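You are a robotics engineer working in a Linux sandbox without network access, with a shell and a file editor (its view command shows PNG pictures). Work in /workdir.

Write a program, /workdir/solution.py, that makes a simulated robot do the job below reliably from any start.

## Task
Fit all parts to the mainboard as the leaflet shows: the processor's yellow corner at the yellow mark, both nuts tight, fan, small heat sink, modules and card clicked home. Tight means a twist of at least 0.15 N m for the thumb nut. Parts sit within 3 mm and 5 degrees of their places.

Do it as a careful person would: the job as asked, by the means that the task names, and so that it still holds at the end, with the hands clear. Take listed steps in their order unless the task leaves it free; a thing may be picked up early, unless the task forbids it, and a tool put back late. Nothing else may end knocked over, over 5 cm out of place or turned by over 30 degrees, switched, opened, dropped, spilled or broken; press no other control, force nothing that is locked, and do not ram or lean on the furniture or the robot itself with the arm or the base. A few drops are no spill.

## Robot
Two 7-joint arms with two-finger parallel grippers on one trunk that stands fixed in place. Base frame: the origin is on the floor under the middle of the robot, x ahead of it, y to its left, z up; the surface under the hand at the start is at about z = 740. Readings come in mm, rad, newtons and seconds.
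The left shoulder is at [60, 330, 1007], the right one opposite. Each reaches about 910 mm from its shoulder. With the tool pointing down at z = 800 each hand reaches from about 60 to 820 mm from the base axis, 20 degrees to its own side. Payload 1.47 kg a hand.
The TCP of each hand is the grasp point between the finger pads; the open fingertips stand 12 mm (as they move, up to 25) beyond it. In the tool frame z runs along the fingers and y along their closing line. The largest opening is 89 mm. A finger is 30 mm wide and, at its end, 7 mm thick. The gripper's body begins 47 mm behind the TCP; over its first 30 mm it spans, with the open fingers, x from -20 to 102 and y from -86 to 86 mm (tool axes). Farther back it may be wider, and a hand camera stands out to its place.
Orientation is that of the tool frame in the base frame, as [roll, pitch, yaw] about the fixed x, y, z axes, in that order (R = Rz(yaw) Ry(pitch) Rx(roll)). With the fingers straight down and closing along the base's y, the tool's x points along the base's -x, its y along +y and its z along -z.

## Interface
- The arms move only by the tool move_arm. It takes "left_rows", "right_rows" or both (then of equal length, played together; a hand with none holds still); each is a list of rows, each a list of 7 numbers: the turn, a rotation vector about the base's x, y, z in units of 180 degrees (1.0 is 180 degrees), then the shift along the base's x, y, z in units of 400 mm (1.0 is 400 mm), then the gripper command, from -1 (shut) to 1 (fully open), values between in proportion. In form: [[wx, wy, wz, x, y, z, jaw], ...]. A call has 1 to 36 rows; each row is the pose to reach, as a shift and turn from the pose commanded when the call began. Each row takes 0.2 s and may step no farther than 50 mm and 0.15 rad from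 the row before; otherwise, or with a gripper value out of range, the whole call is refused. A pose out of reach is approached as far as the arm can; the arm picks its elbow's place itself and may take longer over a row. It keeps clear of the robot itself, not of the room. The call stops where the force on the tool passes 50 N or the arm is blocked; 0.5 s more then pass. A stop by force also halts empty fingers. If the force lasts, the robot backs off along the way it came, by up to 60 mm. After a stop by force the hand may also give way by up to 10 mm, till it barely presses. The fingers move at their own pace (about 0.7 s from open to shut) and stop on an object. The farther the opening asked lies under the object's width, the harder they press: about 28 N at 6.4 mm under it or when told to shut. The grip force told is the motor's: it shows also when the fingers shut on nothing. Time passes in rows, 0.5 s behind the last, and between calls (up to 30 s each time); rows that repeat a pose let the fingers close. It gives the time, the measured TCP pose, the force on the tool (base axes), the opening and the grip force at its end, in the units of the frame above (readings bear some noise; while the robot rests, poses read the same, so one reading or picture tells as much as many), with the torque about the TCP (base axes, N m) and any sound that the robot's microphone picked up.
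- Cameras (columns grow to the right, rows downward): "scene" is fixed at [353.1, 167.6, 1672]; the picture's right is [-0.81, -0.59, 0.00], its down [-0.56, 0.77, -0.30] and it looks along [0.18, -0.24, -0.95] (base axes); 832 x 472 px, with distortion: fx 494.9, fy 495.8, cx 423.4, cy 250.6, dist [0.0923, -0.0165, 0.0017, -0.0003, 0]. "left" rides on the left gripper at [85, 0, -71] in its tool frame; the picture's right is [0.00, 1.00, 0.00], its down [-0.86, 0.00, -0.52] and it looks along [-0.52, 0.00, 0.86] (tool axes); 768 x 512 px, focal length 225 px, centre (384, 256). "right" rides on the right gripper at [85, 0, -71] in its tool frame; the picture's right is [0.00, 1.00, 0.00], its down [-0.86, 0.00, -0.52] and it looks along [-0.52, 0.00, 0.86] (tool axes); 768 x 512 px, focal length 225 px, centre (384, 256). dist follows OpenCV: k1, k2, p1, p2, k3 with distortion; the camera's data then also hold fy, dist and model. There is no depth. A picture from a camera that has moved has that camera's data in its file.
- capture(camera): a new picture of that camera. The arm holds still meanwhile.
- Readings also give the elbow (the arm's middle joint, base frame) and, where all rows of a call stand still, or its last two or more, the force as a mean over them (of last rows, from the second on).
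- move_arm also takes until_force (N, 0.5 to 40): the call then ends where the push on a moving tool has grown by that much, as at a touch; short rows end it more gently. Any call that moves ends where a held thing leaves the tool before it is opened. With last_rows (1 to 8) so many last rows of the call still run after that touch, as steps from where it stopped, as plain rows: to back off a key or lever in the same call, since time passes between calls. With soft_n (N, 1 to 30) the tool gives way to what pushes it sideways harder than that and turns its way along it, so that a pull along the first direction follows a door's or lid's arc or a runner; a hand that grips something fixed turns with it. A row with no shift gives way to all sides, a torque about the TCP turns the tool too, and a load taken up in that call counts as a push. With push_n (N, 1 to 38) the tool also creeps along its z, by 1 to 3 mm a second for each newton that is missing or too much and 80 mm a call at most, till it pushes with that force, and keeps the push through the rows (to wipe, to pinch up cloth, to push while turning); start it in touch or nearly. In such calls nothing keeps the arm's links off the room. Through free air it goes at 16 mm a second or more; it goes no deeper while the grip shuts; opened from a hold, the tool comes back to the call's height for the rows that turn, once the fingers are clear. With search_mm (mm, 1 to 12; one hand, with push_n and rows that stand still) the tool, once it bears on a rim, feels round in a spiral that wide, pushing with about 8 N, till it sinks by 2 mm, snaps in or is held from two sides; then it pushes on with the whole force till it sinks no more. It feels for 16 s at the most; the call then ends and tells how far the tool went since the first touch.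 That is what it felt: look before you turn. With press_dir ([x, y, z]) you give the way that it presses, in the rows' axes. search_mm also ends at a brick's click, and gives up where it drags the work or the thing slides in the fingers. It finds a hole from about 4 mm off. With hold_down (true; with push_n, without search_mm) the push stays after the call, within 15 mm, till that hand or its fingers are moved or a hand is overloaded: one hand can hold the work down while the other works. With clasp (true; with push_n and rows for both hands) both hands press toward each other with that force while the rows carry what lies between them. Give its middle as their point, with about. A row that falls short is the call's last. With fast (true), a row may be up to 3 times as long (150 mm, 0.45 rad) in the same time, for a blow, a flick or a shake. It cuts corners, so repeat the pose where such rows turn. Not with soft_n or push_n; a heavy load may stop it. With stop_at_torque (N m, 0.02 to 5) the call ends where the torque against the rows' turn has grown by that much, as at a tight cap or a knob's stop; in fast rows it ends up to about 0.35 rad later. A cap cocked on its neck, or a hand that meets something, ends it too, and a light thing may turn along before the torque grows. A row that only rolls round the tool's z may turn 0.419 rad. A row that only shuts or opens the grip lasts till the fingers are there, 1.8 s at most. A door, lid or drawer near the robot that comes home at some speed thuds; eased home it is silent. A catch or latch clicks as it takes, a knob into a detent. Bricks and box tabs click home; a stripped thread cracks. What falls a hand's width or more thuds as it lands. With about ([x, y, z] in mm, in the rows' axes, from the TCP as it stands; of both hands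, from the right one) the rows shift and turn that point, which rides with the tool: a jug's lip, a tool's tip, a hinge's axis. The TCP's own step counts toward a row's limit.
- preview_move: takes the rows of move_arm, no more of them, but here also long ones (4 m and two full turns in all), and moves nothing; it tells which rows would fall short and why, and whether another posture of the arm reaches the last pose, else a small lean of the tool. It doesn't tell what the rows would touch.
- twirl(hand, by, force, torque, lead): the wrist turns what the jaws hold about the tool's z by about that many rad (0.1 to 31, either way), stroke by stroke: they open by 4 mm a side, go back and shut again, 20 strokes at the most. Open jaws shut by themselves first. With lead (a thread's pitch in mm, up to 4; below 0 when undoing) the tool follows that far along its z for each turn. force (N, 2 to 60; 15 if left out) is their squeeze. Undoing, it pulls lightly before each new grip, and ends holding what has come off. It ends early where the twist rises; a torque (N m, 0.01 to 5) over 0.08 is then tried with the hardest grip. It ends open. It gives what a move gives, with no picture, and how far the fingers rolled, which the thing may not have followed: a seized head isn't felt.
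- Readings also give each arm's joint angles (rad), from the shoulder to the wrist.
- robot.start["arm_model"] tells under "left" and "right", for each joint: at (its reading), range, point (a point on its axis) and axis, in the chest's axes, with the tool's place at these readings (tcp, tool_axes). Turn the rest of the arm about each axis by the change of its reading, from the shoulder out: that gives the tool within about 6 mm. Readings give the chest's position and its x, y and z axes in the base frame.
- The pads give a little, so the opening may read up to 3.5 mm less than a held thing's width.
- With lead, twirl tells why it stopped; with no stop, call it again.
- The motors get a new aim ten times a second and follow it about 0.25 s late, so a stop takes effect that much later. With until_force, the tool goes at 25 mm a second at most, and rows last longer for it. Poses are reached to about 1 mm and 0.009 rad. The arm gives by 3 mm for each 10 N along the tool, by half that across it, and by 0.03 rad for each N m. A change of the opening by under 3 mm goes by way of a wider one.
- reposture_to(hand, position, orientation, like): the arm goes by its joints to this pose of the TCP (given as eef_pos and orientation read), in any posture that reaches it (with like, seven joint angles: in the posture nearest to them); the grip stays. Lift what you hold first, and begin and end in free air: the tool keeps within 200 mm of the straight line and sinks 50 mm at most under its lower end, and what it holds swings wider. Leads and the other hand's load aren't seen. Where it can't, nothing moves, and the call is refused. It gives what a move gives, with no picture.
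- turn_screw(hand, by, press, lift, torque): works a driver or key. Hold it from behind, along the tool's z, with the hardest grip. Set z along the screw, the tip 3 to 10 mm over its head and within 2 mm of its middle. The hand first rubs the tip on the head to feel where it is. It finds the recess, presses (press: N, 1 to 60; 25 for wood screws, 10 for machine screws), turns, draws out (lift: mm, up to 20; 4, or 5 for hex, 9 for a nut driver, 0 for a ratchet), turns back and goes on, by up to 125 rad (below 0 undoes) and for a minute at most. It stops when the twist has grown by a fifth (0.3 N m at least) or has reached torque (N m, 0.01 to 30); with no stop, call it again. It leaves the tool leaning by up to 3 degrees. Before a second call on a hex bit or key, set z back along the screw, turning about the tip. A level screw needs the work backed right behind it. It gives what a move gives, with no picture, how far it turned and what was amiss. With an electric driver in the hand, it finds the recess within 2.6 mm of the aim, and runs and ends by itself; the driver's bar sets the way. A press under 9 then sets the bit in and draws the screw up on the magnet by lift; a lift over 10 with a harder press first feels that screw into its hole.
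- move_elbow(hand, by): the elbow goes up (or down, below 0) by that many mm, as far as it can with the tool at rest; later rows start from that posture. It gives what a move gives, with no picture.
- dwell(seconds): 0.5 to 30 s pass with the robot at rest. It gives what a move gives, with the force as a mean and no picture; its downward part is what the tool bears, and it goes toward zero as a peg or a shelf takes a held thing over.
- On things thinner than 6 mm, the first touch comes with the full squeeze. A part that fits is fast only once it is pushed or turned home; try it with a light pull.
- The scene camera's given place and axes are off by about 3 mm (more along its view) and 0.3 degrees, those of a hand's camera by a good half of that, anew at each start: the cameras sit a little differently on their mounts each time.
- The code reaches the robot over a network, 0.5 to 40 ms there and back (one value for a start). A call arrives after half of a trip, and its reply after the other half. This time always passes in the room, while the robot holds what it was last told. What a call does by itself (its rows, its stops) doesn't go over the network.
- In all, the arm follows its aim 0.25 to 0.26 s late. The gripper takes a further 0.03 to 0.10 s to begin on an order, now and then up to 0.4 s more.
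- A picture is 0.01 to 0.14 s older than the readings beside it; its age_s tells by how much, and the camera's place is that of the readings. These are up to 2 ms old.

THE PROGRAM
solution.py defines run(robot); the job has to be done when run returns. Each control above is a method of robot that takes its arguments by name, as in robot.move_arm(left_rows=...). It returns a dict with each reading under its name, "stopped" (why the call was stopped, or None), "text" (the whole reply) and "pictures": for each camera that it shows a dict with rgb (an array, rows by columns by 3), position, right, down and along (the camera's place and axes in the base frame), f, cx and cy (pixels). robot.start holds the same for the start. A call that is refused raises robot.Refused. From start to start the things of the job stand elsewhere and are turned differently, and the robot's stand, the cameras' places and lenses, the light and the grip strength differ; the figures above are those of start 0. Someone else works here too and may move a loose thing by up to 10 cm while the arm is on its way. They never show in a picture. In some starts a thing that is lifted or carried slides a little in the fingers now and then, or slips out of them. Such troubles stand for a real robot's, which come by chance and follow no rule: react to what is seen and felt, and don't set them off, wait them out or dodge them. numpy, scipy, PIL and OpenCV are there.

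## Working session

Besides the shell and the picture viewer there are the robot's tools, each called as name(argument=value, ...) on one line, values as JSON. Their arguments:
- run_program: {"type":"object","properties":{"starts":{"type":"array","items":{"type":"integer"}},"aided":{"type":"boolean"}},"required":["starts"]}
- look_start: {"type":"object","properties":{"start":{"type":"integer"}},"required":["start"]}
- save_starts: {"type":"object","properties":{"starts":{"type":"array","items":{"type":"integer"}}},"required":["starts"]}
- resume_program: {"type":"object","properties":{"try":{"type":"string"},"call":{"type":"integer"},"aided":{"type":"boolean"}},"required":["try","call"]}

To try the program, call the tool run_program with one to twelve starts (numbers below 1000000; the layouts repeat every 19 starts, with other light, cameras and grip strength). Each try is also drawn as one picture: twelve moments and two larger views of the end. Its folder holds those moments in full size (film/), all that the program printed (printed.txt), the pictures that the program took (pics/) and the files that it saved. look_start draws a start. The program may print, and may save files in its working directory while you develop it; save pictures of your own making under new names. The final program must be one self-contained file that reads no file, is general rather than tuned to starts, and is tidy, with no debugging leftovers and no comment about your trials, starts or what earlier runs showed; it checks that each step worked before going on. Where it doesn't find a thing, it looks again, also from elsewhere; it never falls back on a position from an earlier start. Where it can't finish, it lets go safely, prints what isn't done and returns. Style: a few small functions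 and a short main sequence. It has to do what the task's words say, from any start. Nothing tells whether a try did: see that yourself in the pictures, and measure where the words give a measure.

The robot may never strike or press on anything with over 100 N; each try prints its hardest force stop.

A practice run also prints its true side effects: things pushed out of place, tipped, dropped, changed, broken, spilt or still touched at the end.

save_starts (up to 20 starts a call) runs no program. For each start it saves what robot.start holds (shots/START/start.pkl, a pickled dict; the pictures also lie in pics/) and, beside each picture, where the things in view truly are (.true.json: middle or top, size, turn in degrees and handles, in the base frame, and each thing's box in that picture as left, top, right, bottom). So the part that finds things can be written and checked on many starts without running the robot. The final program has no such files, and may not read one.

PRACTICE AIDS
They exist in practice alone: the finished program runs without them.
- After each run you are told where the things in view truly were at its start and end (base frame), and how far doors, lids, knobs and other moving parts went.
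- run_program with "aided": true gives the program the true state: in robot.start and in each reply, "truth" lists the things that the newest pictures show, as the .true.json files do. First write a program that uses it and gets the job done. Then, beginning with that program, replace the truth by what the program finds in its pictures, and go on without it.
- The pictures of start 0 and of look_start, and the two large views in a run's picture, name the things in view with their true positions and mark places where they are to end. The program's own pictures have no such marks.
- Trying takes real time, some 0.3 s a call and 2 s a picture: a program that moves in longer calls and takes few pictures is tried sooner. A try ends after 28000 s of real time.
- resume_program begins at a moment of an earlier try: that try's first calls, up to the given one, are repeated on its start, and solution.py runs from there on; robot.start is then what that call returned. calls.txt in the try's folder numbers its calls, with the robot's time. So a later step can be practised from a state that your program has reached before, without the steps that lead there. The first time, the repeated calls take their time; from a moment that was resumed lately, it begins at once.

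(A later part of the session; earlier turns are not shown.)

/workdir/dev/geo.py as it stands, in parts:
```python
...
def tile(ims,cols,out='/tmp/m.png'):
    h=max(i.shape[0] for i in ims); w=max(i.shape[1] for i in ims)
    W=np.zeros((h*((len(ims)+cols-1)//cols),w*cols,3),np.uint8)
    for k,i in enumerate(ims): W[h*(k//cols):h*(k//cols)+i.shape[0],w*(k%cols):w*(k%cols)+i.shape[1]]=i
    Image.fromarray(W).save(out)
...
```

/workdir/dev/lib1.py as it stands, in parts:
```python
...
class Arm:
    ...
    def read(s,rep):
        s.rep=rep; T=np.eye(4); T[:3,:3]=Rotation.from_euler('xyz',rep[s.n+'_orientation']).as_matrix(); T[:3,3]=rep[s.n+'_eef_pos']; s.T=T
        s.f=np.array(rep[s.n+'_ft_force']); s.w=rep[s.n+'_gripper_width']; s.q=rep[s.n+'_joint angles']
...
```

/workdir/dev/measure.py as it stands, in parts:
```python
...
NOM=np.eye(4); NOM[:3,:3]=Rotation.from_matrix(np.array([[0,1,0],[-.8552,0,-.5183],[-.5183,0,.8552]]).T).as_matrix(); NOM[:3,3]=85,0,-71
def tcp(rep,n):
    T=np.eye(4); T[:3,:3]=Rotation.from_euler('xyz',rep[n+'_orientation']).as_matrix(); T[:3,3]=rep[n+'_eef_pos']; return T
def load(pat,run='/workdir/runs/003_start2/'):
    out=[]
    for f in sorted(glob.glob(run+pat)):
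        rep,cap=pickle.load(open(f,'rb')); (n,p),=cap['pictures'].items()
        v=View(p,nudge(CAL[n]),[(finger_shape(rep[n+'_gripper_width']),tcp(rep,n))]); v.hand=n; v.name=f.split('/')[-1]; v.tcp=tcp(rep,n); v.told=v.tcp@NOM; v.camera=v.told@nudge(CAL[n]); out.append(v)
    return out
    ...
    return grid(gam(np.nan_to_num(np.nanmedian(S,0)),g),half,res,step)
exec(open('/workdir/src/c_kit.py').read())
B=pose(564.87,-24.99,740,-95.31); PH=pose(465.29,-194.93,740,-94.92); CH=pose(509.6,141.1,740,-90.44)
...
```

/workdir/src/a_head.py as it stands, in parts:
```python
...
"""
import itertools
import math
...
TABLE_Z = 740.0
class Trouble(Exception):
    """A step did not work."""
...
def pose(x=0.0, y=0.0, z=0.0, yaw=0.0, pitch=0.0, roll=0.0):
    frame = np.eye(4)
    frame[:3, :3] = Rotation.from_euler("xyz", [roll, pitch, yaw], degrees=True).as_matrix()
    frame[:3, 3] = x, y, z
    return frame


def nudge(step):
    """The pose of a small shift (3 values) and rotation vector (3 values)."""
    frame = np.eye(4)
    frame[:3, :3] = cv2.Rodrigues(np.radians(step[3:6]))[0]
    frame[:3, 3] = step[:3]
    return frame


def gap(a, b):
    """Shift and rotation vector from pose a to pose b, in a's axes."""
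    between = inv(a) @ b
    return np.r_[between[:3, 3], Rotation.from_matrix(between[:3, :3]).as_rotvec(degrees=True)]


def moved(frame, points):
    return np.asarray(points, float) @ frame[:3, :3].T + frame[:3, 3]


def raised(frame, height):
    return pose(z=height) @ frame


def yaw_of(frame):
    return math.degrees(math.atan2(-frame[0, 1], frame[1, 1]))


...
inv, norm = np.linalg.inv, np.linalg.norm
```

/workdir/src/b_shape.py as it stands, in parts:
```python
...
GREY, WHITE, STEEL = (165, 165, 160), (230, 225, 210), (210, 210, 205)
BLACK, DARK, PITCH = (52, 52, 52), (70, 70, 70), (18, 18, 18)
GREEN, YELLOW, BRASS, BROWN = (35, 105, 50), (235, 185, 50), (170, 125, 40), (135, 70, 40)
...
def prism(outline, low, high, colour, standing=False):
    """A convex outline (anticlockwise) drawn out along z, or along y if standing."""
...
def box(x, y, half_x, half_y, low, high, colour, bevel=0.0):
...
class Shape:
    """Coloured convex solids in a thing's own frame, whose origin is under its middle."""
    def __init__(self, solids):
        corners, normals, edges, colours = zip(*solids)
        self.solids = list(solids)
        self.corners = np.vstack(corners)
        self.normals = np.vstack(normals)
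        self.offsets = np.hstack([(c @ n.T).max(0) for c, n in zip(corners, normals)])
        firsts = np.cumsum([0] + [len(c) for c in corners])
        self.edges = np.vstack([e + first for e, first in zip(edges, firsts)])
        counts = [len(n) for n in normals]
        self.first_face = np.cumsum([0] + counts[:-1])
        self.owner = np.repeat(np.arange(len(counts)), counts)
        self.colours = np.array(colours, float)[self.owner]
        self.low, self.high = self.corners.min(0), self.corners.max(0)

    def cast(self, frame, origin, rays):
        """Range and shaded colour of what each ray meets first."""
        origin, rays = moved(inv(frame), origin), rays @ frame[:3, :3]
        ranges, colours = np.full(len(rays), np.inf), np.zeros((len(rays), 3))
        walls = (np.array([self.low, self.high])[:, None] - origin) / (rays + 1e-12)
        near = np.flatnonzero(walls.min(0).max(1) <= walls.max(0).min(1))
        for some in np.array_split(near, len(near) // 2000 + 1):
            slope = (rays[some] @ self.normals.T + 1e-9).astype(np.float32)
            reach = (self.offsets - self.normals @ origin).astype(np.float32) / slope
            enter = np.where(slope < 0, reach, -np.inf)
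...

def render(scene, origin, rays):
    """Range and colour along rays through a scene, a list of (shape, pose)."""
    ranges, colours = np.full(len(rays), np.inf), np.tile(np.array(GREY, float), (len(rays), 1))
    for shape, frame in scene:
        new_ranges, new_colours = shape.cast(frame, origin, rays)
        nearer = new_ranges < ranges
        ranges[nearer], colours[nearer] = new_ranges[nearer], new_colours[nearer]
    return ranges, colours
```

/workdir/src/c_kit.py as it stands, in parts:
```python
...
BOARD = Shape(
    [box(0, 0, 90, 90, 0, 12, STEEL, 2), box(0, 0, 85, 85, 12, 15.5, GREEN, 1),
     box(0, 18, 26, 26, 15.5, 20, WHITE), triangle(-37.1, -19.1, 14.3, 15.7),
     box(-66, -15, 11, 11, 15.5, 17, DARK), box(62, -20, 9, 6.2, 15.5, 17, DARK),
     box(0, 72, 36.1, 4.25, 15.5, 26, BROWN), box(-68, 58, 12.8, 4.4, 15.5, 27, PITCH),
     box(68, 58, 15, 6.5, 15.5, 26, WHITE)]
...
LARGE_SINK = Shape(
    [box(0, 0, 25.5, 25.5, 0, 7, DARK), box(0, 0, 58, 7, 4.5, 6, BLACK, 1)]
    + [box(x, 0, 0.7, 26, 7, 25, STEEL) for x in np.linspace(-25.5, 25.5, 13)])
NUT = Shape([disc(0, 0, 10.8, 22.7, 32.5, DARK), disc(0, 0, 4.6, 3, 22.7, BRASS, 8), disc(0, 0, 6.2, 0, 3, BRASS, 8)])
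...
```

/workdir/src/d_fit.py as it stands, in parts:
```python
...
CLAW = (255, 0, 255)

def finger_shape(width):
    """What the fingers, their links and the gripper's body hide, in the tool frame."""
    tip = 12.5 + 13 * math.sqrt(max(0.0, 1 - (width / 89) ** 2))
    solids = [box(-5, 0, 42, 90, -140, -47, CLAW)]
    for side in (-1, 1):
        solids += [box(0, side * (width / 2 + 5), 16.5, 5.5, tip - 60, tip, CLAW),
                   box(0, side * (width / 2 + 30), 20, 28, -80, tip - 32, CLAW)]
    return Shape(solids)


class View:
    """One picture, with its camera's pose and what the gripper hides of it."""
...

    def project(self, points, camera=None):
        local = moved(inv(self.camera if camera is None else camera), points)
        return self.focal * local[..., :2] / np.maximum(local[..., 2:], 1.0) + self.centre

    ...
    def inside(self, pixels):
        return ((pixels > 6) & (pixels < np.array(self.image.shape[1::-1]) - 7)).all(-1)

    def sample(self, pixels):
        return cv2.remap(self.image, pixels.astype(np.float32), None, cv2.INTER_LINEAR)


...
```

```bash
cd /workdir; python3 - <<'E'
import re
s=open('src/b_shape.py').read()
s=s.replace('''        self.low, self.high = self.corners.min(0), self.corners.max(0)
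''','''        self.low, self.high = self.corners.min(0), self.corners.max(0)
        self.dots = np.vstack([np.linspace(a, b, int(norm(b - a) / 7) + 2)[:-1]
                               for a, b in self.corners[self.edges]] + [self.corners])

    def distance(self, points, enough=30.0):
        """How far the nearest of the points is from the solids; below 0 if inside."""
        points = points[((points > self.low - enough) & (points < self.high + enough)).all(1)]
        if not len(points):
            return enough
        return np.maximum.reduceat(points @ self.normals.T - self.offsets, self.first_face, 1).min()
''')
s=s.replace('''def render(scene''','''def clearance(shape, frame, scene):
    """The least distance from a placed shape to the table and to a scene."""
    least = moved(frame, shape.corners)[:, 2].min() - TABLE_Z
    for other, other_frame in scene:
        between = inv(other_frame) @ frame
        least = min(least, other.distance(moved(between, shape.dots), 8),
                    shape.distance(moved(inv(between), other.dots), 8))
    return least


def render(scene''')
open('src/b_shape.py','w').write(s)
s=open('src/c_kit.py').read()
s=s.replace("[box(0, 0, 90, 90, 0, 12, STEEL, 2), box(0, 0, 85, 85, 12, 15.5, GREEN, 1),","[box(0, 0, 89.4, 89.4, 0, 7.6, STEEL, 2), box(0, 0, 85, 85, 9.1, 15.5, GREEN, 1),")
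s=s.replace("box(0, 0, 58, 7, 4.5, 6, BLACK, 1)","box(0, 0, 58.2, 7.2, 4.6, 5.9, BLACK, 1)").replace("box(x, 0, 0.7, 26, 7, 25, STEEL)","box(x, 0, 0.5, 26, 7, 25.6, STEEL)")
open('src/c_kit.py','w').write(s)
E
cat > /tmp/col.py <<'E'
exec(open('/workdir/dev/measure.py').read())
ims=[]
for k in (0,1,4,7,9,12,15,17):
    s=pickle.load(open(f'shots/{k}/start.pkl','rb'))
    ims.append(cv2.resize(s['pictures']['right' if k%2 else 'left']['rgb'],None,fx=0.62,fy=0.62,interpolation=cv2.INTER_AREA))
tile(ims,4)
E
python3 /tmp/col.py
```

```text
(no output)
```

View /tmp/m.png

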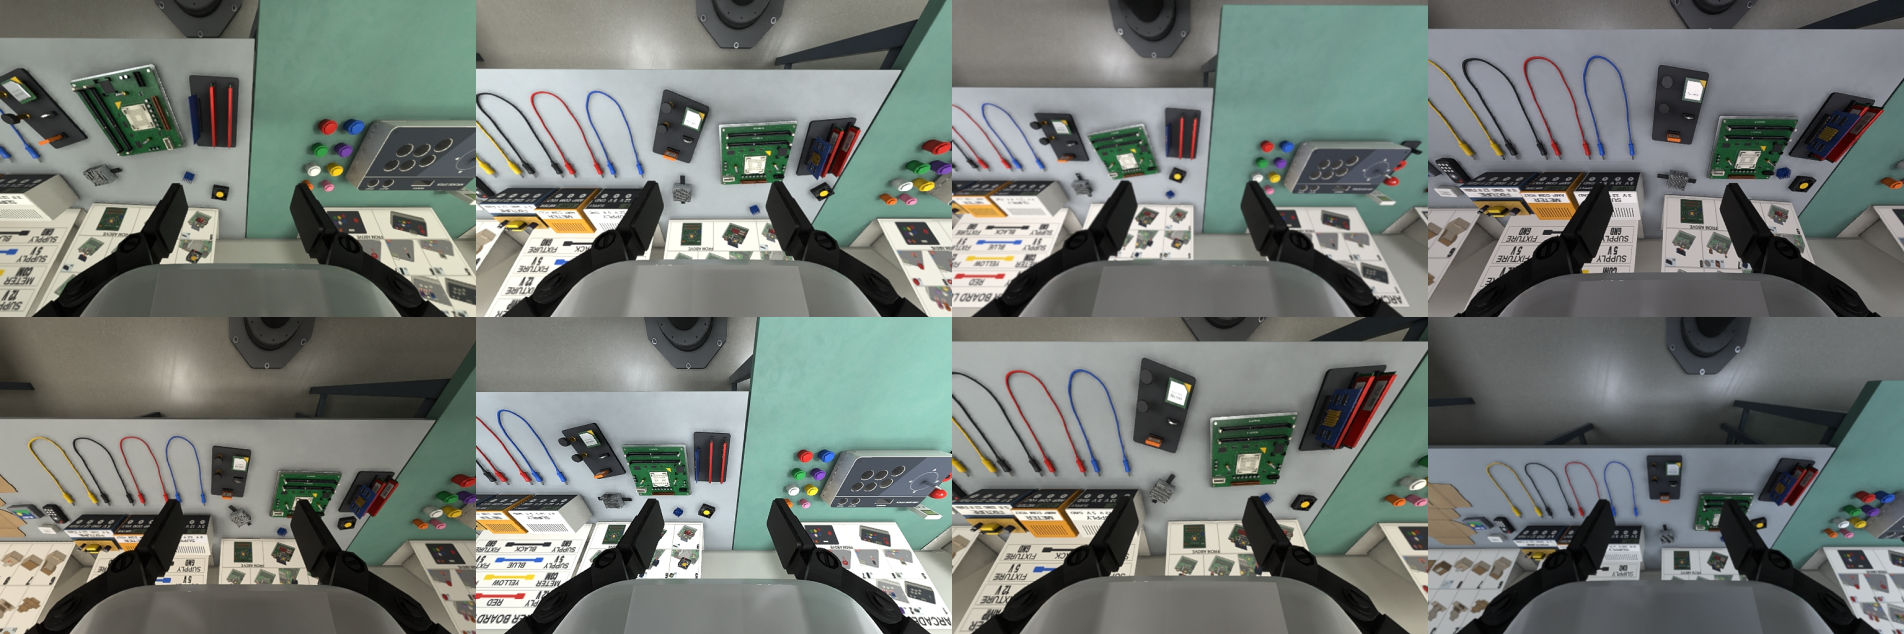

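```bash
cd /workdir; cat > /tmp/c2.py <<'E'
exec(open('/workdir/dev/measure.py').read())
np.set_printoptions(precision=2,suppress=True,linewidth=150)
for f in sorted(glob.glob('runs/003_start2/*_0[0-5].pkl'))[::3]+sorted(glob.glob('runs/007_start21/*.pkl'))[:12]:
    rep,cap=pickle.load(open(f,'rb')); (n,p),=cap['pictures'].items()
    v=View(p,np.eye(4),[]); T=tcp(rep,n)
    P=np.array([[600,-130,740],[620,100,740],[680,60,740],[430,50,740],[570,-160,740],[690,-100,740.]]); px=v.project(P); ok=v.inside(px)&(px[:,1]<280)
    print(f[-16:],n[0],gap(T@NOM,v.told),p.get('age_s'),np.median(v.sample(px[ok][None])[0],0) if ok.any() else '')
print({k:v for k,v in p.items() if k!='rgb'}); print(cap['text'], cap.keys()); print(rep['text'])
E
python3 /tmp/c2.py
```

```text
rt2/board_00.pkl r [ 0.11  0.31 -0.24  0.18  0.07 -0.15] 0.095 [147.41 144.5  135.2 ]
rt2/board_03.pkl r [ 0.22 -0.34 -0.21  0.01  0.02 -0.16] 0.119 [164.16 162.02 150.41]
t2/boardl_00.pkl l [-0.71 -0.05  0.08  0.15  0.08 -0.12] 0.115 [158.86 155.14 143.76]
t2/boardl_03.pkl l [-0.16 -0.98 -0.39  0.02  0.12 -0.08] 0.109 [175.3  169.51 158.51]
start2/ch_00.pkl l [-0.11  0.75  0.42  0.13  0.07 -0.11] 0.112 [159.35 155.32 144.64]
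start2/ch_03.pkl l [-0.66 -0.47 -0.08  0.06  0.06 -0.04] 0.1 [152.75 150.15 139.75]
tart2/fan_00.pkl l [-0.8  -0.31 -0.07  0.16  0.07 -0.12] 0.103 [164.26 160.07 150.13]
start2/hs_00.pkl r [-0.   -0.03 -0.17  0.1   0.03 -0.11] 0.12 [159.2  155.49 145.58]
start2/hs_03.pkl r [ 0.03 -0.11 -0.1   0.02 -0.01 -0.17] 0.099 [163.88 159.81 148.62]
start2/ph_00.pkl r [ 0.    0.04 -0.04  0.08  0.12 -0.09] 0.112 [182.15 177.4  165.15]
start2/ph_03.pkl r [-0.08 -0.14  0.03  0.04  0.14 -0.06] 0.118 [143.78 140.38 130.38]
start2/ss_00.pkl l [ 0.9   0.03  0.14  0.02 -0.02 -0.09] 0.118 [163.54 159.84 148.22]
start2/ss_03.pkl l [-0.14 -0.85 -0.12  0.03  0.1  -0.06] 0.119 [167.71 164.   151.69]
21/card_grip.pkl l [-1.15 -0.95 -0.31  0.07  0.06 -0.06] 0.022 [158.93 160.93 161.71]
21/card_held.pkl l [-0.99 -0.92 -0.18  0.08  0.11 -0.02] 0.026 [142.8  144.38 144.76]
21/card_home.pkl l [-0.69  0.17  0.97  0.12 -0.04 -0.07] 0.037 [128.54 130.18 130.5 ]
21/card_left.pkl l [-0.4   0.28  0.4   0.2  -0.   -0.03] 0.031 [141.83 144.1  144.6 ]
21/card_over.pkl l [-0.93  0.34  0.78  0.13  0.05  0.01] 0.043 [124. 126. 126.]
1/flash_grip.pkl r [-0.01 -0.16 -0.8   0.02  0.03  0.02] 0.035 [133.01 131.38 124.35]
1/flash_held.pkl r [-0.18 -0.21 -0.71 -0.02  0.03  0.01] 0.028 [154.18 151.56 144.11]
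1/flash_home.pkl r [-0.16 -0.13 -0.2  -0.01  0.04 -0.05] 0.032 [156.55 153.54 145.55]
1/flash_left.pkl r [-0.43 -0.17 -0.49 -0.03  0.06 -0.05] 0.034 [135.11 133.22 127.  ]
1/flash_over.pkl r [-0.38 -0.13 -0.35  0.02  0.01 -0.07] 0.023 [153.28 150.28 142.62]
21/mem0_grip.pkl l [-1.03 -1.01 -0.18  0.07  0.09 -0.01] 0.034 [151.85 153.6  154.94]
21/mem0_held.pkl l [-0.83 -1.4  -0.3   0.06  0.1  -0.03] 0.017 [156.05 159.   159.21]
{'position': array([595.1, 136.9, 929.2]), 'right': array([-0.01, -1.  , -0.03]), 'down': array([-0.86, -0.01,  0.52]), 'along': array([-0.52,  0.03, -0.86]), 'f': 224.7, 'cx': 384.0, 'cy': 256.0, 'age_s': 0.017}
taken dict_keys(['stopped', 'text', 'taken', 'truth', 'pictures'])
time: 18.2
left_eef_pos: [508.9, 138.9, 858.5]
left_orientation: [-3.11, -0.002, -0.007]
left_ft_force: [0.0, -0.5, 0.1]
left_mean force: [-0.08, -0.05, 0.02]
left_torque: [0.03, -0.05, 0.02]
left_gripper_width: 6.5
left_finger_force: 27.8
left_joint angles: [0.618, 0.211, -0.211, 2.115, 0.019, 0.831, 0.391]
left_elbow: [153.9, 272.2, 1282.3]
right_eef_pos: [436.5, -153.5, 1016.1]
right_orientation: [3.141, 0.0, -3.14]
right_ft_force: [0.6, 0.0, 0.2]
right_mean force: [-0.07, -0.37, 0.19]
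right_torque: [0.04, 0.0, -0.01]
right_gripper_width: 88.6
right_finger_force: 0.1
right_joint angles: [1.452, -0.351, -0.89, 2.11, -0.284, 1.269, -2.463]
right_elbow: [89.8, -401.8, 1292.8]
left joints allow a turn about the tool's z of: [3.491, -2.793]
chest position: [-0.2, -0.1, 1007.0]
chest axes: [[1.0, 0.0, 0.0], [0.0, 1.0, 0.0], [0.0, 0.0, 1.0]]
```

```bash
cd /workdir; cat > src/f_arm.py <<'E'


# ---------------------------------------------------------------- arms

DOWN = pose(yaw=180, roll=180)
LENS = pose(85, 0, -71) @ pose(pitch=-31.15) @ pose(yaw=90)
WRIST_LENGTH, WRIST_OFFSET, FULL_STRETCH = 247.0, 76.0, 644.0
TWIST_RANGE = (-140, 160)
TRAVEL_Z = TABLE_Z + 110


class Arm:
    """One arm: its readings, its moves and its camera."""

    def __init__(self, robot, name):
        self.robot, self.name, self.side = robot, name, 1 if name == "left" else -1
        self.shoulder = np.add(robot.start["chest position"], robot.start["arm_model"][name]["point"][0])
        self.mount, self.gain = LENS, np.ones(3)
        self.held, self.clicked = None, False
        self.read(robot.start)
        self.aim, self.opening = self.frame, self.width

    def read(self, reply):
        self.frame = pose(*reply[self.name + "_eef_pos"], *np.degrees(reply[self.name + "_orientation"])[::-1])
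        self.force = np.array(reply.get(self.name + "_mean force", reply[self.name + "_ft_force"]))
        self.torque = np.array(reply[self.name + "_torque"])
        self.width = reply[self.name + "_gripper_width"]
        self.stopped = reply["stopped"] or ""
        self.clicked |= "snap" in str(reply.get("heard"))

    def bearing(self, frame):
        x, y = frame[:2, 3] - self.shoulder[:2]
        return math.degrees(math.atan2(y, x))

    def twist(self, frame):
        """How far the wrist is turned from its middle, where the camera is on the far side."""
        return (self.side * (yaw_of(frame) + 180 - self.bearing(frame)) + 180) % 360 - 180

    def upright(self, x, y, z, twist):
        """A pose with the fingers straight down."""
        return pose(x, y, z, self.bearing(pose(x, y)) + self.side * twist - 180) @ DOWN

    def stretch(self, frame):
        """The distance from shoulder to wrist that a pose needs."""
        x, y, z = moved(inv(frame), self.shoulder)
        return math.hypot(math.hypot(x, y) - WRIST_OFFSET, z + WRIST_LENGTH)

    def within_reach(self, frame):
        """The pose, leaned toward the shoulder about its lowest point if it is too far away."""
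        tip = inv(self.frame) @ self.held.frame if self.held else pose(z=20)
        pivot = pose(*(frame @ tip)[:3, 3], self.bearing(frame))
        for lean in np.arange(0, 45, 0.25):
            leaned = pivot @ pose(pitch=-lean) @ inv(pivot) @ frame
            if self.stretch(leaned) <= FULL_STRETCH:
                break
        return leaned

    def route(self, start, goal, step):
        """Poses on the line between two poses, with the wrist turning the way that it can."""
        turn = self.side * (self.twist(goal) - self.twist(start)) + self.bearing(goal) - self.bearing(start)
        rest = gap(start, pose(yaw=-turn) @ goal)[3:]
        shift = goal[:3, 3] - start[:3, 3]
        count = max(1, math.ceil(max(norm(shift) / step, (abs(turn) + norm(rest)) / 7)))
        frames = []
        for share in np.arange(1, count + 1) / count:
            frame = pose(yaw=share * turn) @ start @ nudge(np.r_[0, 0, 0, share * rest])
            frame[:3, 3] = start[:3, 3] + share * shift
            frames.append(frame)
        return frames

    def follow(self, frames, **options):
        """Runs through the poses; returns whether the call ran to its end."""
        rows = []
        for frame in frames[:36]:
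            turn = Rotation.from_matrix(frame[:3, :3] @ self.aim[:3, :3].T).as_rotvec() / np.pi
            rows.append([*turn.tolist(), *((frame - self.aim)[:3, 3] / 400).tolist(), self.opening / 44.5 - 1])
        self.read(self.robot.move_arm(**{self.name + "_rows": rows}, **options))
        error = gap(frames[len(rows) - 1], self.frame)
        unsure = self.stopped or "push_n" in options or norm(error[:3]) > 4
        self.aim = self.frame if unsure else frames[len(rows) - 1] @ nudge(0.4 * error)
        trace(self, frames, options)
        if self.held and self.width < self.held.width / 2:
            raise Trouble(f"the {self.held.name} slipped out of the fingers")
        if self.stopped:
            return False
        return len(frames) <= 36 or self.follow(frames[36:], **options)

    def go(self, *goals, step=40, **options):
        """Moves in straight lines through the poses and comes to rest at the last."""
        frames = [self.aim]
        for goal in goals:
            frames += self.route(frames[-1], self.within_reach(goal), step)
        if not self.follow(frames[1:] + frames[-1:], **options) and not options:
            raise Trouble(f"the {self.name} arm was stopped: {self.stopped}")

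    def travel(self, goal):
        """Goes up, across and down to a pose."""
        hanging = self.frame[2, 3] - self.held.frame[2, 3] if self.held else 25
        height = TRAVEL_Z + hanging
        if norm((goal - self.aim)[:2, 3]) < 15 and norm(gap(self.aim, goal)[3:]) < 10:
            return self.go(goal)
        self.go(*(raised(frame, max(0, height - frame[2, 3])) for frame in (self.aim, goal)), goal)

    def jaws(self, opening):
        self.opening = min(opening, 89.0)
        self.follow([self.aim])

    def park(self):
        self.travel(self.upright(400, 300 * self.side, TABLE_Z + 220, np.clip(self.twist(self.aim), -90, 90)))

    def look(self):
        picture = self.robot.capture(camera=self.name)["pictures"][self.name]
        return View(picture, self)
E
python3 - <<'E'
s=open('/workdir/src/d_fit.py').read()
a=s.index('def finger_shape'); b=s.index('    def project(')
s=s[:a]+'''def fingertip(width):
    """How far the fingertips stand beyond the TCP at an opening."""
    return 55 * math.sqrt(1 - ((width - 18) / 110) ** 2) - 30


@functools.lru_cache(None)
def hand_shape(width):
    """Fingers, links, body and camera in the tool frame."""
    tip, half = fingertip(width), width / 2
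    solids = [box(7, 0, 30, 50, -77, -45, CLAW), box(0, 0, 50, 55, -220, -77, CLAW),
              box(84, 0, 22, 30, -110, -47, CLAW)]
    finger = [(0, 0), (7, 0), (13, -30), (0, -37)]
    link = [(13, -30), (42, -58), (42, -90), (10, -90), (3, -37)]
    for side, outline in itertools.product((1, -1), (finger, link)):
        outline = [(side * (half + y), tip + z) for y, z in outline][::-side]
        corners, normals, edges, colour = prism(outline, -15.5, 15.5, CLAW)
        solids.append((corners[:, [2, 0, 1]], normals[:, [2, 0, 1]], edges, colour))
    return Shape(solids)


class View:
    """One picture of a hand camera, with the camera's pose and the hand that hides part of it."""

    def __init__(self, picture, arm):
        self.image = (picture["rgb"] * arm.gain).astype(np.float32)
        self.hand, self.camera = arm.frame, arm.frame @ arm.mount
        self.focal, self.centre = picture["f"], np.array([picture["cx"], picture["cy"]]) - 0.5
        self.hidden = [(hand_shape(round(arm.width)), arm.frame)]

'''+s[b:]
open('/workdir/src/d_fit.py','w').write(s)
s=open('/workdir/src/a_head.py').read().replace('import itertools','import functools\nimport itertools')
open('/workdir/src/a_head.py','w').write(s)
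E
cat > dev/trace.py <<'E'


import pickle as _pk
np.set_printoptions(precision=2, suppress=True, linewidth=200)
_T = {'n': 0, 'calls': 0, 'truth': None, 't': 0}
def trace(a, frames, options):
    import sys
    f = sys._getframe(2)
    while f.f_code.co_name in ('go', 'travel', 'follow', 'jaws'): f = f.f_back
    e = a.frame[:3, 3] - frames[-1][:3, 3]
    print(f"  #{_T['calls']} {_T['t']:.0f}s {a.name[0]} {f.f_code.co_name} n{len(frames)} {options or ''} at {a.frame[:3,3].round(1)} e {e.round(1)} {gap(frames[-1], a.frame)[3:].round(1)} f {a.force.round(1)} w {a.width} q7 {_T[a.name][6]:.2f} tw {a.twist(a.frame):.0f} st {a.stretch(a.frame):.0f}", _T['heard'] or '', a.stopped[:60])
def note(*a): print(' ', *a)
def desc(T): return f"{T[:3,3].round(1)} yaw {yaw_of(T):.1f} tilt {gap(pose(*T[:3,3],yaw_of(T)),T)[3:5].round(1)}"
_read0 = Arm.read
def _read(s, rep):
    _T['t'] = rep['time']; _T[s.name] = rep[s.name + '_joint angles']; _T['heard'] = rep.get('heard'); _T['calls'] += rep is not s.robot.start
    _read0(s, rep)
Arm.read = _read
def _look(s):
    cap = s.robot.capture(camera=s.name); p = cap['pictures'][s.name]; _T['calls'] += 1; _T['n'] += 1
    v = View(p, s); v.id = _T['n']
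    _T['truth'] = cap.get('truth')
    _pk.dump(dict(jpg=cv2.imencode('.png', p['rgb'])[1], f=p['f'], cx=p['cx'], cy=p['cy'], frame=s.frame, mount=s.mount, gain=s.gain, width=s.width, name=s.name, truth=cap.get('truth'), call=_T['calls']), open(f"v{_T['n']:03d}.pkl", 'wb'))
    print(f"  #{_T['calls']} look v{_T['n']:03d}")
    return v
Arm.look = _look
E
cat > /tmp/e8.py <<'E'


def run(robot):
    arms=[Arm(robot,n) for n in ('right','left')]
    arms[1].park()
    for a in arms:
        for x,y,tw in ((600,85,-70),(600,145,105)):
            a.travel(a.upright(x,y*a.side,TABLE_Z+230,tw)); a.look()
        for x,y,tw in ((560,0,90),(540,0,0),(560,0,-90)):
            a.travel(a.upright(x,y*a.side,TABLE_Z+130,tw)); a.look()
        a.park()
E
cat src/a_head.py src/b_shape.py src/c_kit.py src/d_fit.py src/f_arm.py dev/trace.py /tmp/e8.py > solution.py
python3 - <<'E'
exec(open('/workdir/solution.py').read())
NOM=np.eye(4); NOM[:3,:3]=Rotation.from_matrix(np.array([[0,1,0],[-.8552,0,-.5183],[-.5183,0,.8552]]).T).as_matrix(); NOM[:3,3]=85,0,-71
print(gap(NOM,LENS), DOWN, yaw_of(DOWN))
h=hand_shape(20); print(h.distance(np.array([[0,13,20.]])),h.distance(np.array([[0,-13,20.]])),h.distance(np.array([[0,0,20.]])),h.distance(np.array([[0,35,-35.]])),h.distance(np.array([[0,-35,-35.]])),len(h.dots),len(BOARD.dots))
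E
```

```text
[ 0.    0.   -0.    0.07  0.   -0.  ] [[-1.  0.  0.  0.]
 [ 0.  1.  0.  0.]
 [ 0.  0. -1.  0.]
 [ 0.  0.  0.  1.]] -7.016709298534876e-15
-3.0 -3.0 10.0 -13.240369100262804 -13.240369100262804 746 1575
```

run_program(starts=[0,1,3,4,6,8,9,10,11,13,15,17], aided=true)

```text
start 0: the program ran to its end; ended at 49 s after 23 calls; force stops 0; side effects: none; picture: runs/009_start0/film.png
truly, at the start (base frame, mm): mainboard middle [491.0, -30.0, 762.0], turned 9.0 degrees; processor middle [435.0, -230.0, 761.0], turned -73.0 degrees; large heat sink middle [653.0, -185.0, 755.0], turned -75.0 degrees; clock cell middle [484.0, -213.0, 758.0], turned -73.0 degrees; thumb nut middle [443.0, -284.0, 764.0], turned -73.0 degrees; thumb nut middle [487.0, -271.0, 764.0], turned -73.0 degrees; processor fan middle [725.0, 149.0, 747.0], turned -12.0 degrees; small heat sink middle [664.0, 62.0, 749.0], turned 154.0 degrees; flash module middle [536.0, -225.0, 767.0], turned -73.0 degrees; video card middle [485.0, 115.0, 777.0], turned -3.0 degrees; memory module middle [489.0, 188.0, 764.0], turned -3.0 degrees; memory module middle [487.0, 153.0, 764.0], turned -3.0 degrees; card holder middle [487.0, 154.0, 749.0], turned -93.0 degrees; large red button middle [508.0, 410.0, 755.0], turned -90.0 degrees; parts holder middle [484.0, -240.0, 751.0], turned -73.0 degrees; large green button middle [568.0, 410.0, 755.0], turned -90.0 degrees
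truly, at the end (base frame, mm): mainboard middle [491.0, -30.0, 762.0], turned 9.0 degrees; processor middle [435.0, -230.0, 761.0], turned -73.0 degrees; large heat sink middle [653.0, -185.0, 755.0], turned -75.0 degrees; clock cell middle [484.0, -213.0, 758.0], turned -73.0 degrees; thumb nut middle [443.0, -284.0, 764.0], turned -73.0 degrees; thumb nut middle [487.0, -271.0, 764.0], turned -73.0 degrees; processor fan middle [725.0, 149.0, 747.0], turned -12.0 degrees; small heat sink middle [664.0, 62.0, 749.0], turned 154.0 degrees; flash module middle [536.0, -225.0, 767.0], turned -73.0 degrees; video card middle [485.0, 115.0, 777.0], turned -3.0 degrees; memory module middle [489.0, 188.0, 764.0], turned -3.0 degrees; memory module middle [487.0, 153.0, 764.0], turned -3.0 degrees; parts holder middle [484.0, -240.0, 751.0], turned -73.0 degrees; blue lead middle [468.0, -373.0, 742.0]; large red button middle [508.0, 410.0, 755.0], turned -90.0 degrees; card holder middle [487.0, 154.0, 749.0], turned -93.0 degrees
  #1 4s l park n16  at [400.4 300.2 959.7] e [ 0.4  0.2 -0.3] [0.1 0.1 0.1] f [ 0.2 -0.1 -0.2] w 89.0 q7 -1.18 tw -90 st 332  
  #2 8s r run n16  at [600.3 -85.1 969.6] e [ 0.3 -0.1 -0.4] [ 0.1 -0.2 -0.2] f [0.4 0.2 0. ] w 88.6 q7 -1.53 tw -70 st 559  
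  #3 look v001
  #4 14s r run n29  at [ 600.1 -145.2  969.9] e [ 0.1 -0.2 -0.1] [0. 0. 0.] f [ 0.1 -0.3  0.1] w 88.6 q7 1.29 tw 105 st 538  
  #5 look v002
  #6 16s r run n8  at [559.5  -0.3 870. ] e [-0.5 -0.3  0. ] [-0.2  0.3  0.3] f [-0.3  0.4 -0.9] w 88.6 q7 1.03 tw 90 st 535  
  #7 look v003
  #8 20s r run n17  at [539.6   0.6 870.4] e [-0.4  0.6  0.4] [-0.  0. -0.] f [-0.9  0.1  0.3] w 88.6 q7 -0.48 tw 0 st 519  
  #9 look v004
  #10 24s r run n16  at [561.2  -0.1 870.4] e [ 1.2 -0.1  0.4] [ 0.2 -0.2 -0.1] f [ 0.9  0.2 -0.5] w 88.6 q7 -1.92 tw -90 st 537  
  #11 look v005
  #12 27s r park n12  at [ 399.5 -299.9  959.3] e [-0.5  0.1 -0.7] [-0.   0.2  0.1] f [-0.2 -0.4 -0.3] w 88.6 q7 -1.98 tw -90 st 331  
  #13 30s l run n11  at [600.1  85.3 971.1] e [0.1 0.3 1.1] [-0.2 -0.1  0.3] f [ 0.2 -0.2 -0.4] w 89.0 q7 -1.47 tw -70 st 560  
  #14 look v006
  #15 36s l run n29  at [600.3 144.7 969.3] e [ 0.3 -0.3 -0.7] [ 0.1 -0.  -0. ] f [ 0.4 -0.   0.2] w 89.0 q7 1.35 tw 105 st 538  
  #16 look v007
  #17 39s l run n8  at [558.9   0.5 870.4] e [-1.1  0.5  0.4] [-0.1  0.  -0.3] f [ 0.7 -0.8  0.4] w 89.0 q7 1.07 tw 90 st 533  
  #18 look v008
  #19 43s l run n17  at [540.1  -1.  869.9] e [ 0.1 -1.  -0.1] [ 0.2  0.1 -0.2] f [-0.1  0.6 -0.1] w 89.0 q7 -0.40 tw 0 st 519  
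  #20 look v009
  #21 46s l run n16  at [559.9  -0.4 870. ] e [-0.1 -0.4  0. ] [-0.1 -0.2  0. ] f [-0.3  0.1  0.5] w 89.0 q7 -1.84 tw -90 st 535  
  #22 look v010
  #23 49s l park n12  at [400.3 298.  959.3] e [ 0.3 -2.  -0.7] [0.  0.1 0.2] f [-0.1  0.7  0.2] w 89.0 q7 -1.15 tw -90 st 332

start 1: the program ran to its end; ended at 49 s after 23 calls; force stops 0; side effects: none; picture: runs/009_start1/film.png
truly, at the start (base frame, mm): mainboard middle [541.0, -25.0, 762.0], turned -87.0 degrees; processor middle [442.0, -175.0, 761.0], turned -111.0 degrees; large heat sink middle [664.0, -225.0, 755.0], turned -6.0 degrees; clock cell middle [491.0, -192.0, 758.0], turned -111.0 degrees; thumb nut middle [415.0, -223.0, 764.0], turned -111.0 degrees; thumb nut middle [457.0, -239.0, 764.0], turned -111.0 degrees; processor fan middle [665.0, 201.0, 747.0], turned -135.0 degrees; small heat sink middle [748.0, 7.0, 749.0], turned 121.0 degrees; flash module middle [524.0, -233.0, 767.0], turned -111.0 degrees; video card middle [526.0, 109.0, 777.0], turned 5.0 degrees; memory module middle [519.0, 181.0, 764.0], turned 5.0 degrees; memory module middle [522.0, 146.0, 764.0], turned 5.0 degrees; parts holder middle [474.0, -214.0, 751.0], turned -111.0 degrees; blue plug middle [590.0, -334.0, 746.0], turned -90.0 degrees; blue lead middle [467.0, -373.0, 742.0]; card holder middle [522.0, 147.0, 749.0], turned -85.0 degrees
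truly, at the end (base frame, mm): mainboard middle [541.0, -25.0, 762.0], turned -87.0 degrees; processor middle [442.0, -175.0, 761.0], turned -111.0 degrees; large heat sink middle [664.0, -225.0, 755.0], turned -6.0 degrees; clock cell middle [491.0, -192.0, 758.0], turned -111.0 degrees; thumb nut middle [415.0, -223.0, 764.0], turned -111.0 degrees; thumb nut middle [457.0, -239.0, 764.0], turned -111.0 degrees; processor fan middle [665.0, 201.0, 747.0], turned -135.0 degrees; small heat sink middle [748.0, 7.0, 749.0], turned 121.0 degrees; flash module middle [524.0, -233.0, 767.0], turned -111.0 degrees; video card middle [526.0, 109.0, 777.0], turned 5.0 degrees; memory module middle [519.0, 181.0, 764.0], turned 5.0 degrees; memory module middle [522.0, 146.0, 764.0], turned 5.0 degrees; blue lead middle [467.0, -373.0, 742.0]; parts holder middle [474.0, -214.0, 751.0], turned -111.0 degrees; large red button middle [508.0, 410.0, 755.0], turned -90.0 degrees; blue plug middle [590.0, -334.0, 746.0], turned -90.0 degrees
  #1 4s l park n16  at [400.  300.2 959.2] e [ 0.   0.2 -0.8] [-0.3  0.1  0.1] f [ 0.1  0.1 -0.1] w 88.8 q7 -1.49 tw -90 st 333  
  #2 8s r run n16  at [600.2 -84.7 968.9] e [ 0.2  0.3 -1.1] [ 0.1 -0.  -0.1] f [ 0.2 -0.1  0. ] w 88.6 q7 -1.30 tw -70 st 558  
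  #3 look v001
  #4 14s r run n29  at [ 600.  -145.8  969.7] e [ 0.  -0.8 -0.3] [0.1 0.1 0.2] f [-0.3  0.1 -0. ] w 88.6 q7 1.60 tw 105 st 537  
  #5 look v002
  #6 16s r run n8  at [560.6   0.7 869.5] e [ 0.6  0.7 -0.5] [-0.2 -0.   0.2] f [ 0.3 -0.6  0.1] w 88.6 q7 1.33 tw 90 st 536  
  #7 look v003
  #8 20s r run n17  at [539.7  -0.1 870.2] e [-0.3 -0.1  0.2] [ 0.2 -0.  -0.1] f [ 0.2  0.  -0.2] w 88.6 q7 -0.13 tw -0 st 518  
  #9 look v004
  #10 24s r run n16  at [559.4   0.2 870. ] e [-0.6  0.2  0. ] [ 0.  -0.2  0.1] f [ 0.4  0.2 -0.1] w 88.6 q7 -1.60 tw -90 st 534  
  #11 look v005
  #12 27s r park n12  at [ 399.7 -298.2  961.4] e [-0.3  1.8  1.4] [ 0.1 -0.1  0.1] f [-0.3 -0.7  0. ] w 88.6 q7 -1.42 tw -90 st 333  
  #13 30s l run n11  at [599.3  83.9 971.1] e [-0.7 -1.1  1.1] [ 0.2 -0.1  0.1] f [ 0.3 -0.3 -0. ] w 88.8 q7 -1.23 tw -70 st 558  
  #14 look v006
  #15 36s l run n29  at [600.2 144.5 969.6] e [ 0.2 -0.5 -0.4] [-0.2 -0.2 -0.1] f [-0.  -0.1 -0.1] w 88.8 q7 1.71 tw 105 st 537  
  #16 look v007
  #17 38s l run n8  at [560.3   1.3 869.8] e [ 0.3  1.3 -0.2] [ 0.1 -0.1 -0.2] f [ 0.3  0.1 -0.2] w 88.8 q7 1.46 tw 90 st 535  
  #18 look v008
  #19 42s l run n17  at [540.6   0.  870.2] e [ 0.6 -0.   0.2] [0.2 0.1 0.1] f [-0.5  0.9  0.4] w 88.8 q7 -0.02 tw -0 st 518  
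  #20 look v009
  #21 46s l run n16  at [559.9  -0.7 870.3] e [-0.1 -0.7  0.3] [-0.   0.2  0. ] f [0.5 0.3 0.1] w 88.8 q7 -1.50 tw -90 st 535  
  #22 look v010
  #23 49s l park n12  at [399.3 300.7 960.7] e [-0.7  0.7  0.7] [-0.2 -0.   0.4] f [-0.5  0.4  0.2] w 88.8 q7 -1.55 tw -91 st 333

start 3: the program ran to its end; ended at 49 s after 23 calls; force stops 0; side effects: none; picture: runs/009_start3/film.png
truly, at the start (base frame, mm): mainboard middle [622.0, -76.0, 762.0], turned -96.0 degrees; processor middle [482.0, -233.0, 761.0], turned -113.0 degrees; large heat sink middle [754.0, -252.0, 755.0], turned 47.0 degrees; clock cell middle [530.0, -252.0, 758.0], turned -113.0 degrees; thumb nut middle [453.0, -280.0, 764.0], turned -113.0 degrees; thumb nut middle [495.0, -298.0, 764.0], turned -113.0 degrees; processor fan middle [692.0, 77.0, 747.0], turned -149.0 degrees; small heat sink middle [770.0, 16.0, 749.0], turned 117.0 degrees; flash module middle [562.0, -294.0, 767.0], turned -113.0 degrees; video card middle [529.0, 61.0, 777.0], turned -8.0 degrees; memory module middle [539.0, 133.0, 764.0], turned -8.0 degrees; memory module middle [534.0, 99.0, 764.0], turned -8.0 degrees; card holder middle [534.0, 99.0, 749.0], turned -98.0 degrees; parts holder middle [513.0, -273.0, 751.0], turned -113.0 degrees; large red button middle [558.0, 360.0, 755.0], turned -90.0 degrees; blue lead middle [518.0, -423.0, 742.0]
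truly, at the end (base frame, mm): mainboard middle [622.0, -76.0, 762.0], turned -96.0 degrees; processor middle [482.0, -233.0, 761.0], turned -113.0 degrees; large heat sink middle [754.0, -252.0, 755.0], turned 47.0 degrees; clock cell middle [530.0, -252.0, 758.0], turned -113.0 degrees; thumb nut middle [453.0, -280.0, 764.0], turned -113.0 degrees; thumb nut middle [495.0, -298.0, 764.0], turned -113.0 degrees; processor fan middle [692.0, 77.0, 747.0], turned -149.0 degrees; small heat sink middle [770.0, 16.0, 749.0], turned 117.0 degrees; flash module middle [562.0, -294.0, 767.0], turned -113.0 degrees; video card middle [529.0, 61.0, 777.0], turned -8.0 degrees; memory module middle [539.0, 133.0, 764.0], turned -8.0 degrees; memory module middle [534.0, 99.0, 764.0], turned -8.0 degrees; parts holder middle [513.0, -273.0, 751.0], turned -113.0 degrees; large red button middle [558.0, 360.0, 755.0], turned -90.0 degrees; blue lead middle [518.0, -423.0, 742.0]; large blue button middle [558.0, 420.0, 755.0], turned -90.0 degrees
  #1 4s l park n16  at [399.2 299.5 959.1] e [-0.8 -0.5 -0.9] [-0.1  0.2 -0. ] f [-0.2  0.2 -0.1] w 88.8 q7 -1.48 tw -90 st 331  
  #2 8s r run n16  at [599.7 -85.6 968.4] e [-0.3 -0.6 -1.6] [ 0.3 -0.  -0.2] f [0.6 0.2 0.1] w 89.0 q7 -0.90 tw -70 st 558  
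  #3 look v001
  #4 14s r run n29  at [ 600.3 -144.1  970.9] e [0.3 0.9 0.9] [-0.  -0.   0.2] f [-0.2 -0.5 -0.2] w 89.0 q7 2.10 tw 105 st 538  
  #5 look v002
  #6 16s r run n8  at [560.8  -1.4 870. ] e [ 0.8 -1.4  0. ] [-0.1 -0.   0.1] f [ 0.1  0.5 -0.1] w 89.0 q7 2.00 tw 90 st 535  
  #7 look v003
  #8 20s r run n17  at [539.   -0.7 869.9] e [-1.  -0.7 -0.1] [0.1 0.2 0.3] f [-0.3 -0.3  0.5] w 89.0 q7 0.56 tw 0 st 516  
  #9 look v004
  #10 24s r run n16  at [560.2   0.6 871.1] e [0.2 0.6 1.1] [-0.1  0.1 -0.1] f [ 0.   0.  -0.1] w 89.0 q7 -0.99 tw -90 st 535  
  #11 look v005
  #12 27s r park n12  at [ 400.5 -300.2  960.5] e [ 0.5 -0.2  0.5] [ 0.1 -0.2  0.1] f [-0.7 -0.5 -0. ] w 89.0 q7 -0.75 tw -90 st 333  
  #13 30s l run n11  at [599.2  85.  972.1] e [-0.8 -0.   2.1] [-0.1 -0.2 -0.1] f [ 0.4 -0.3  0.1] w 88.8 q7 -1.23 tw -70 st 559  
  #14 look v006
  #15 36s l run n29  at [600.9 145.5 969.5] e [ 0.9  0.5 -0.5] [-0.1 -0.1  0.2] f [-0.  -0.1 -0. ] w 88.8 q7 1.70 tw 105 st 537  
  #16 look v007
  #17 38s l run n8  at [559.9  -0.4 869.6] e [-0.1 -0.4 -0.4] [ 0. -0. -0.] f [-0.5 -0.7 -0.5] w 88.8 q7 1.44 tw 90 st 535  
  #18 look v008
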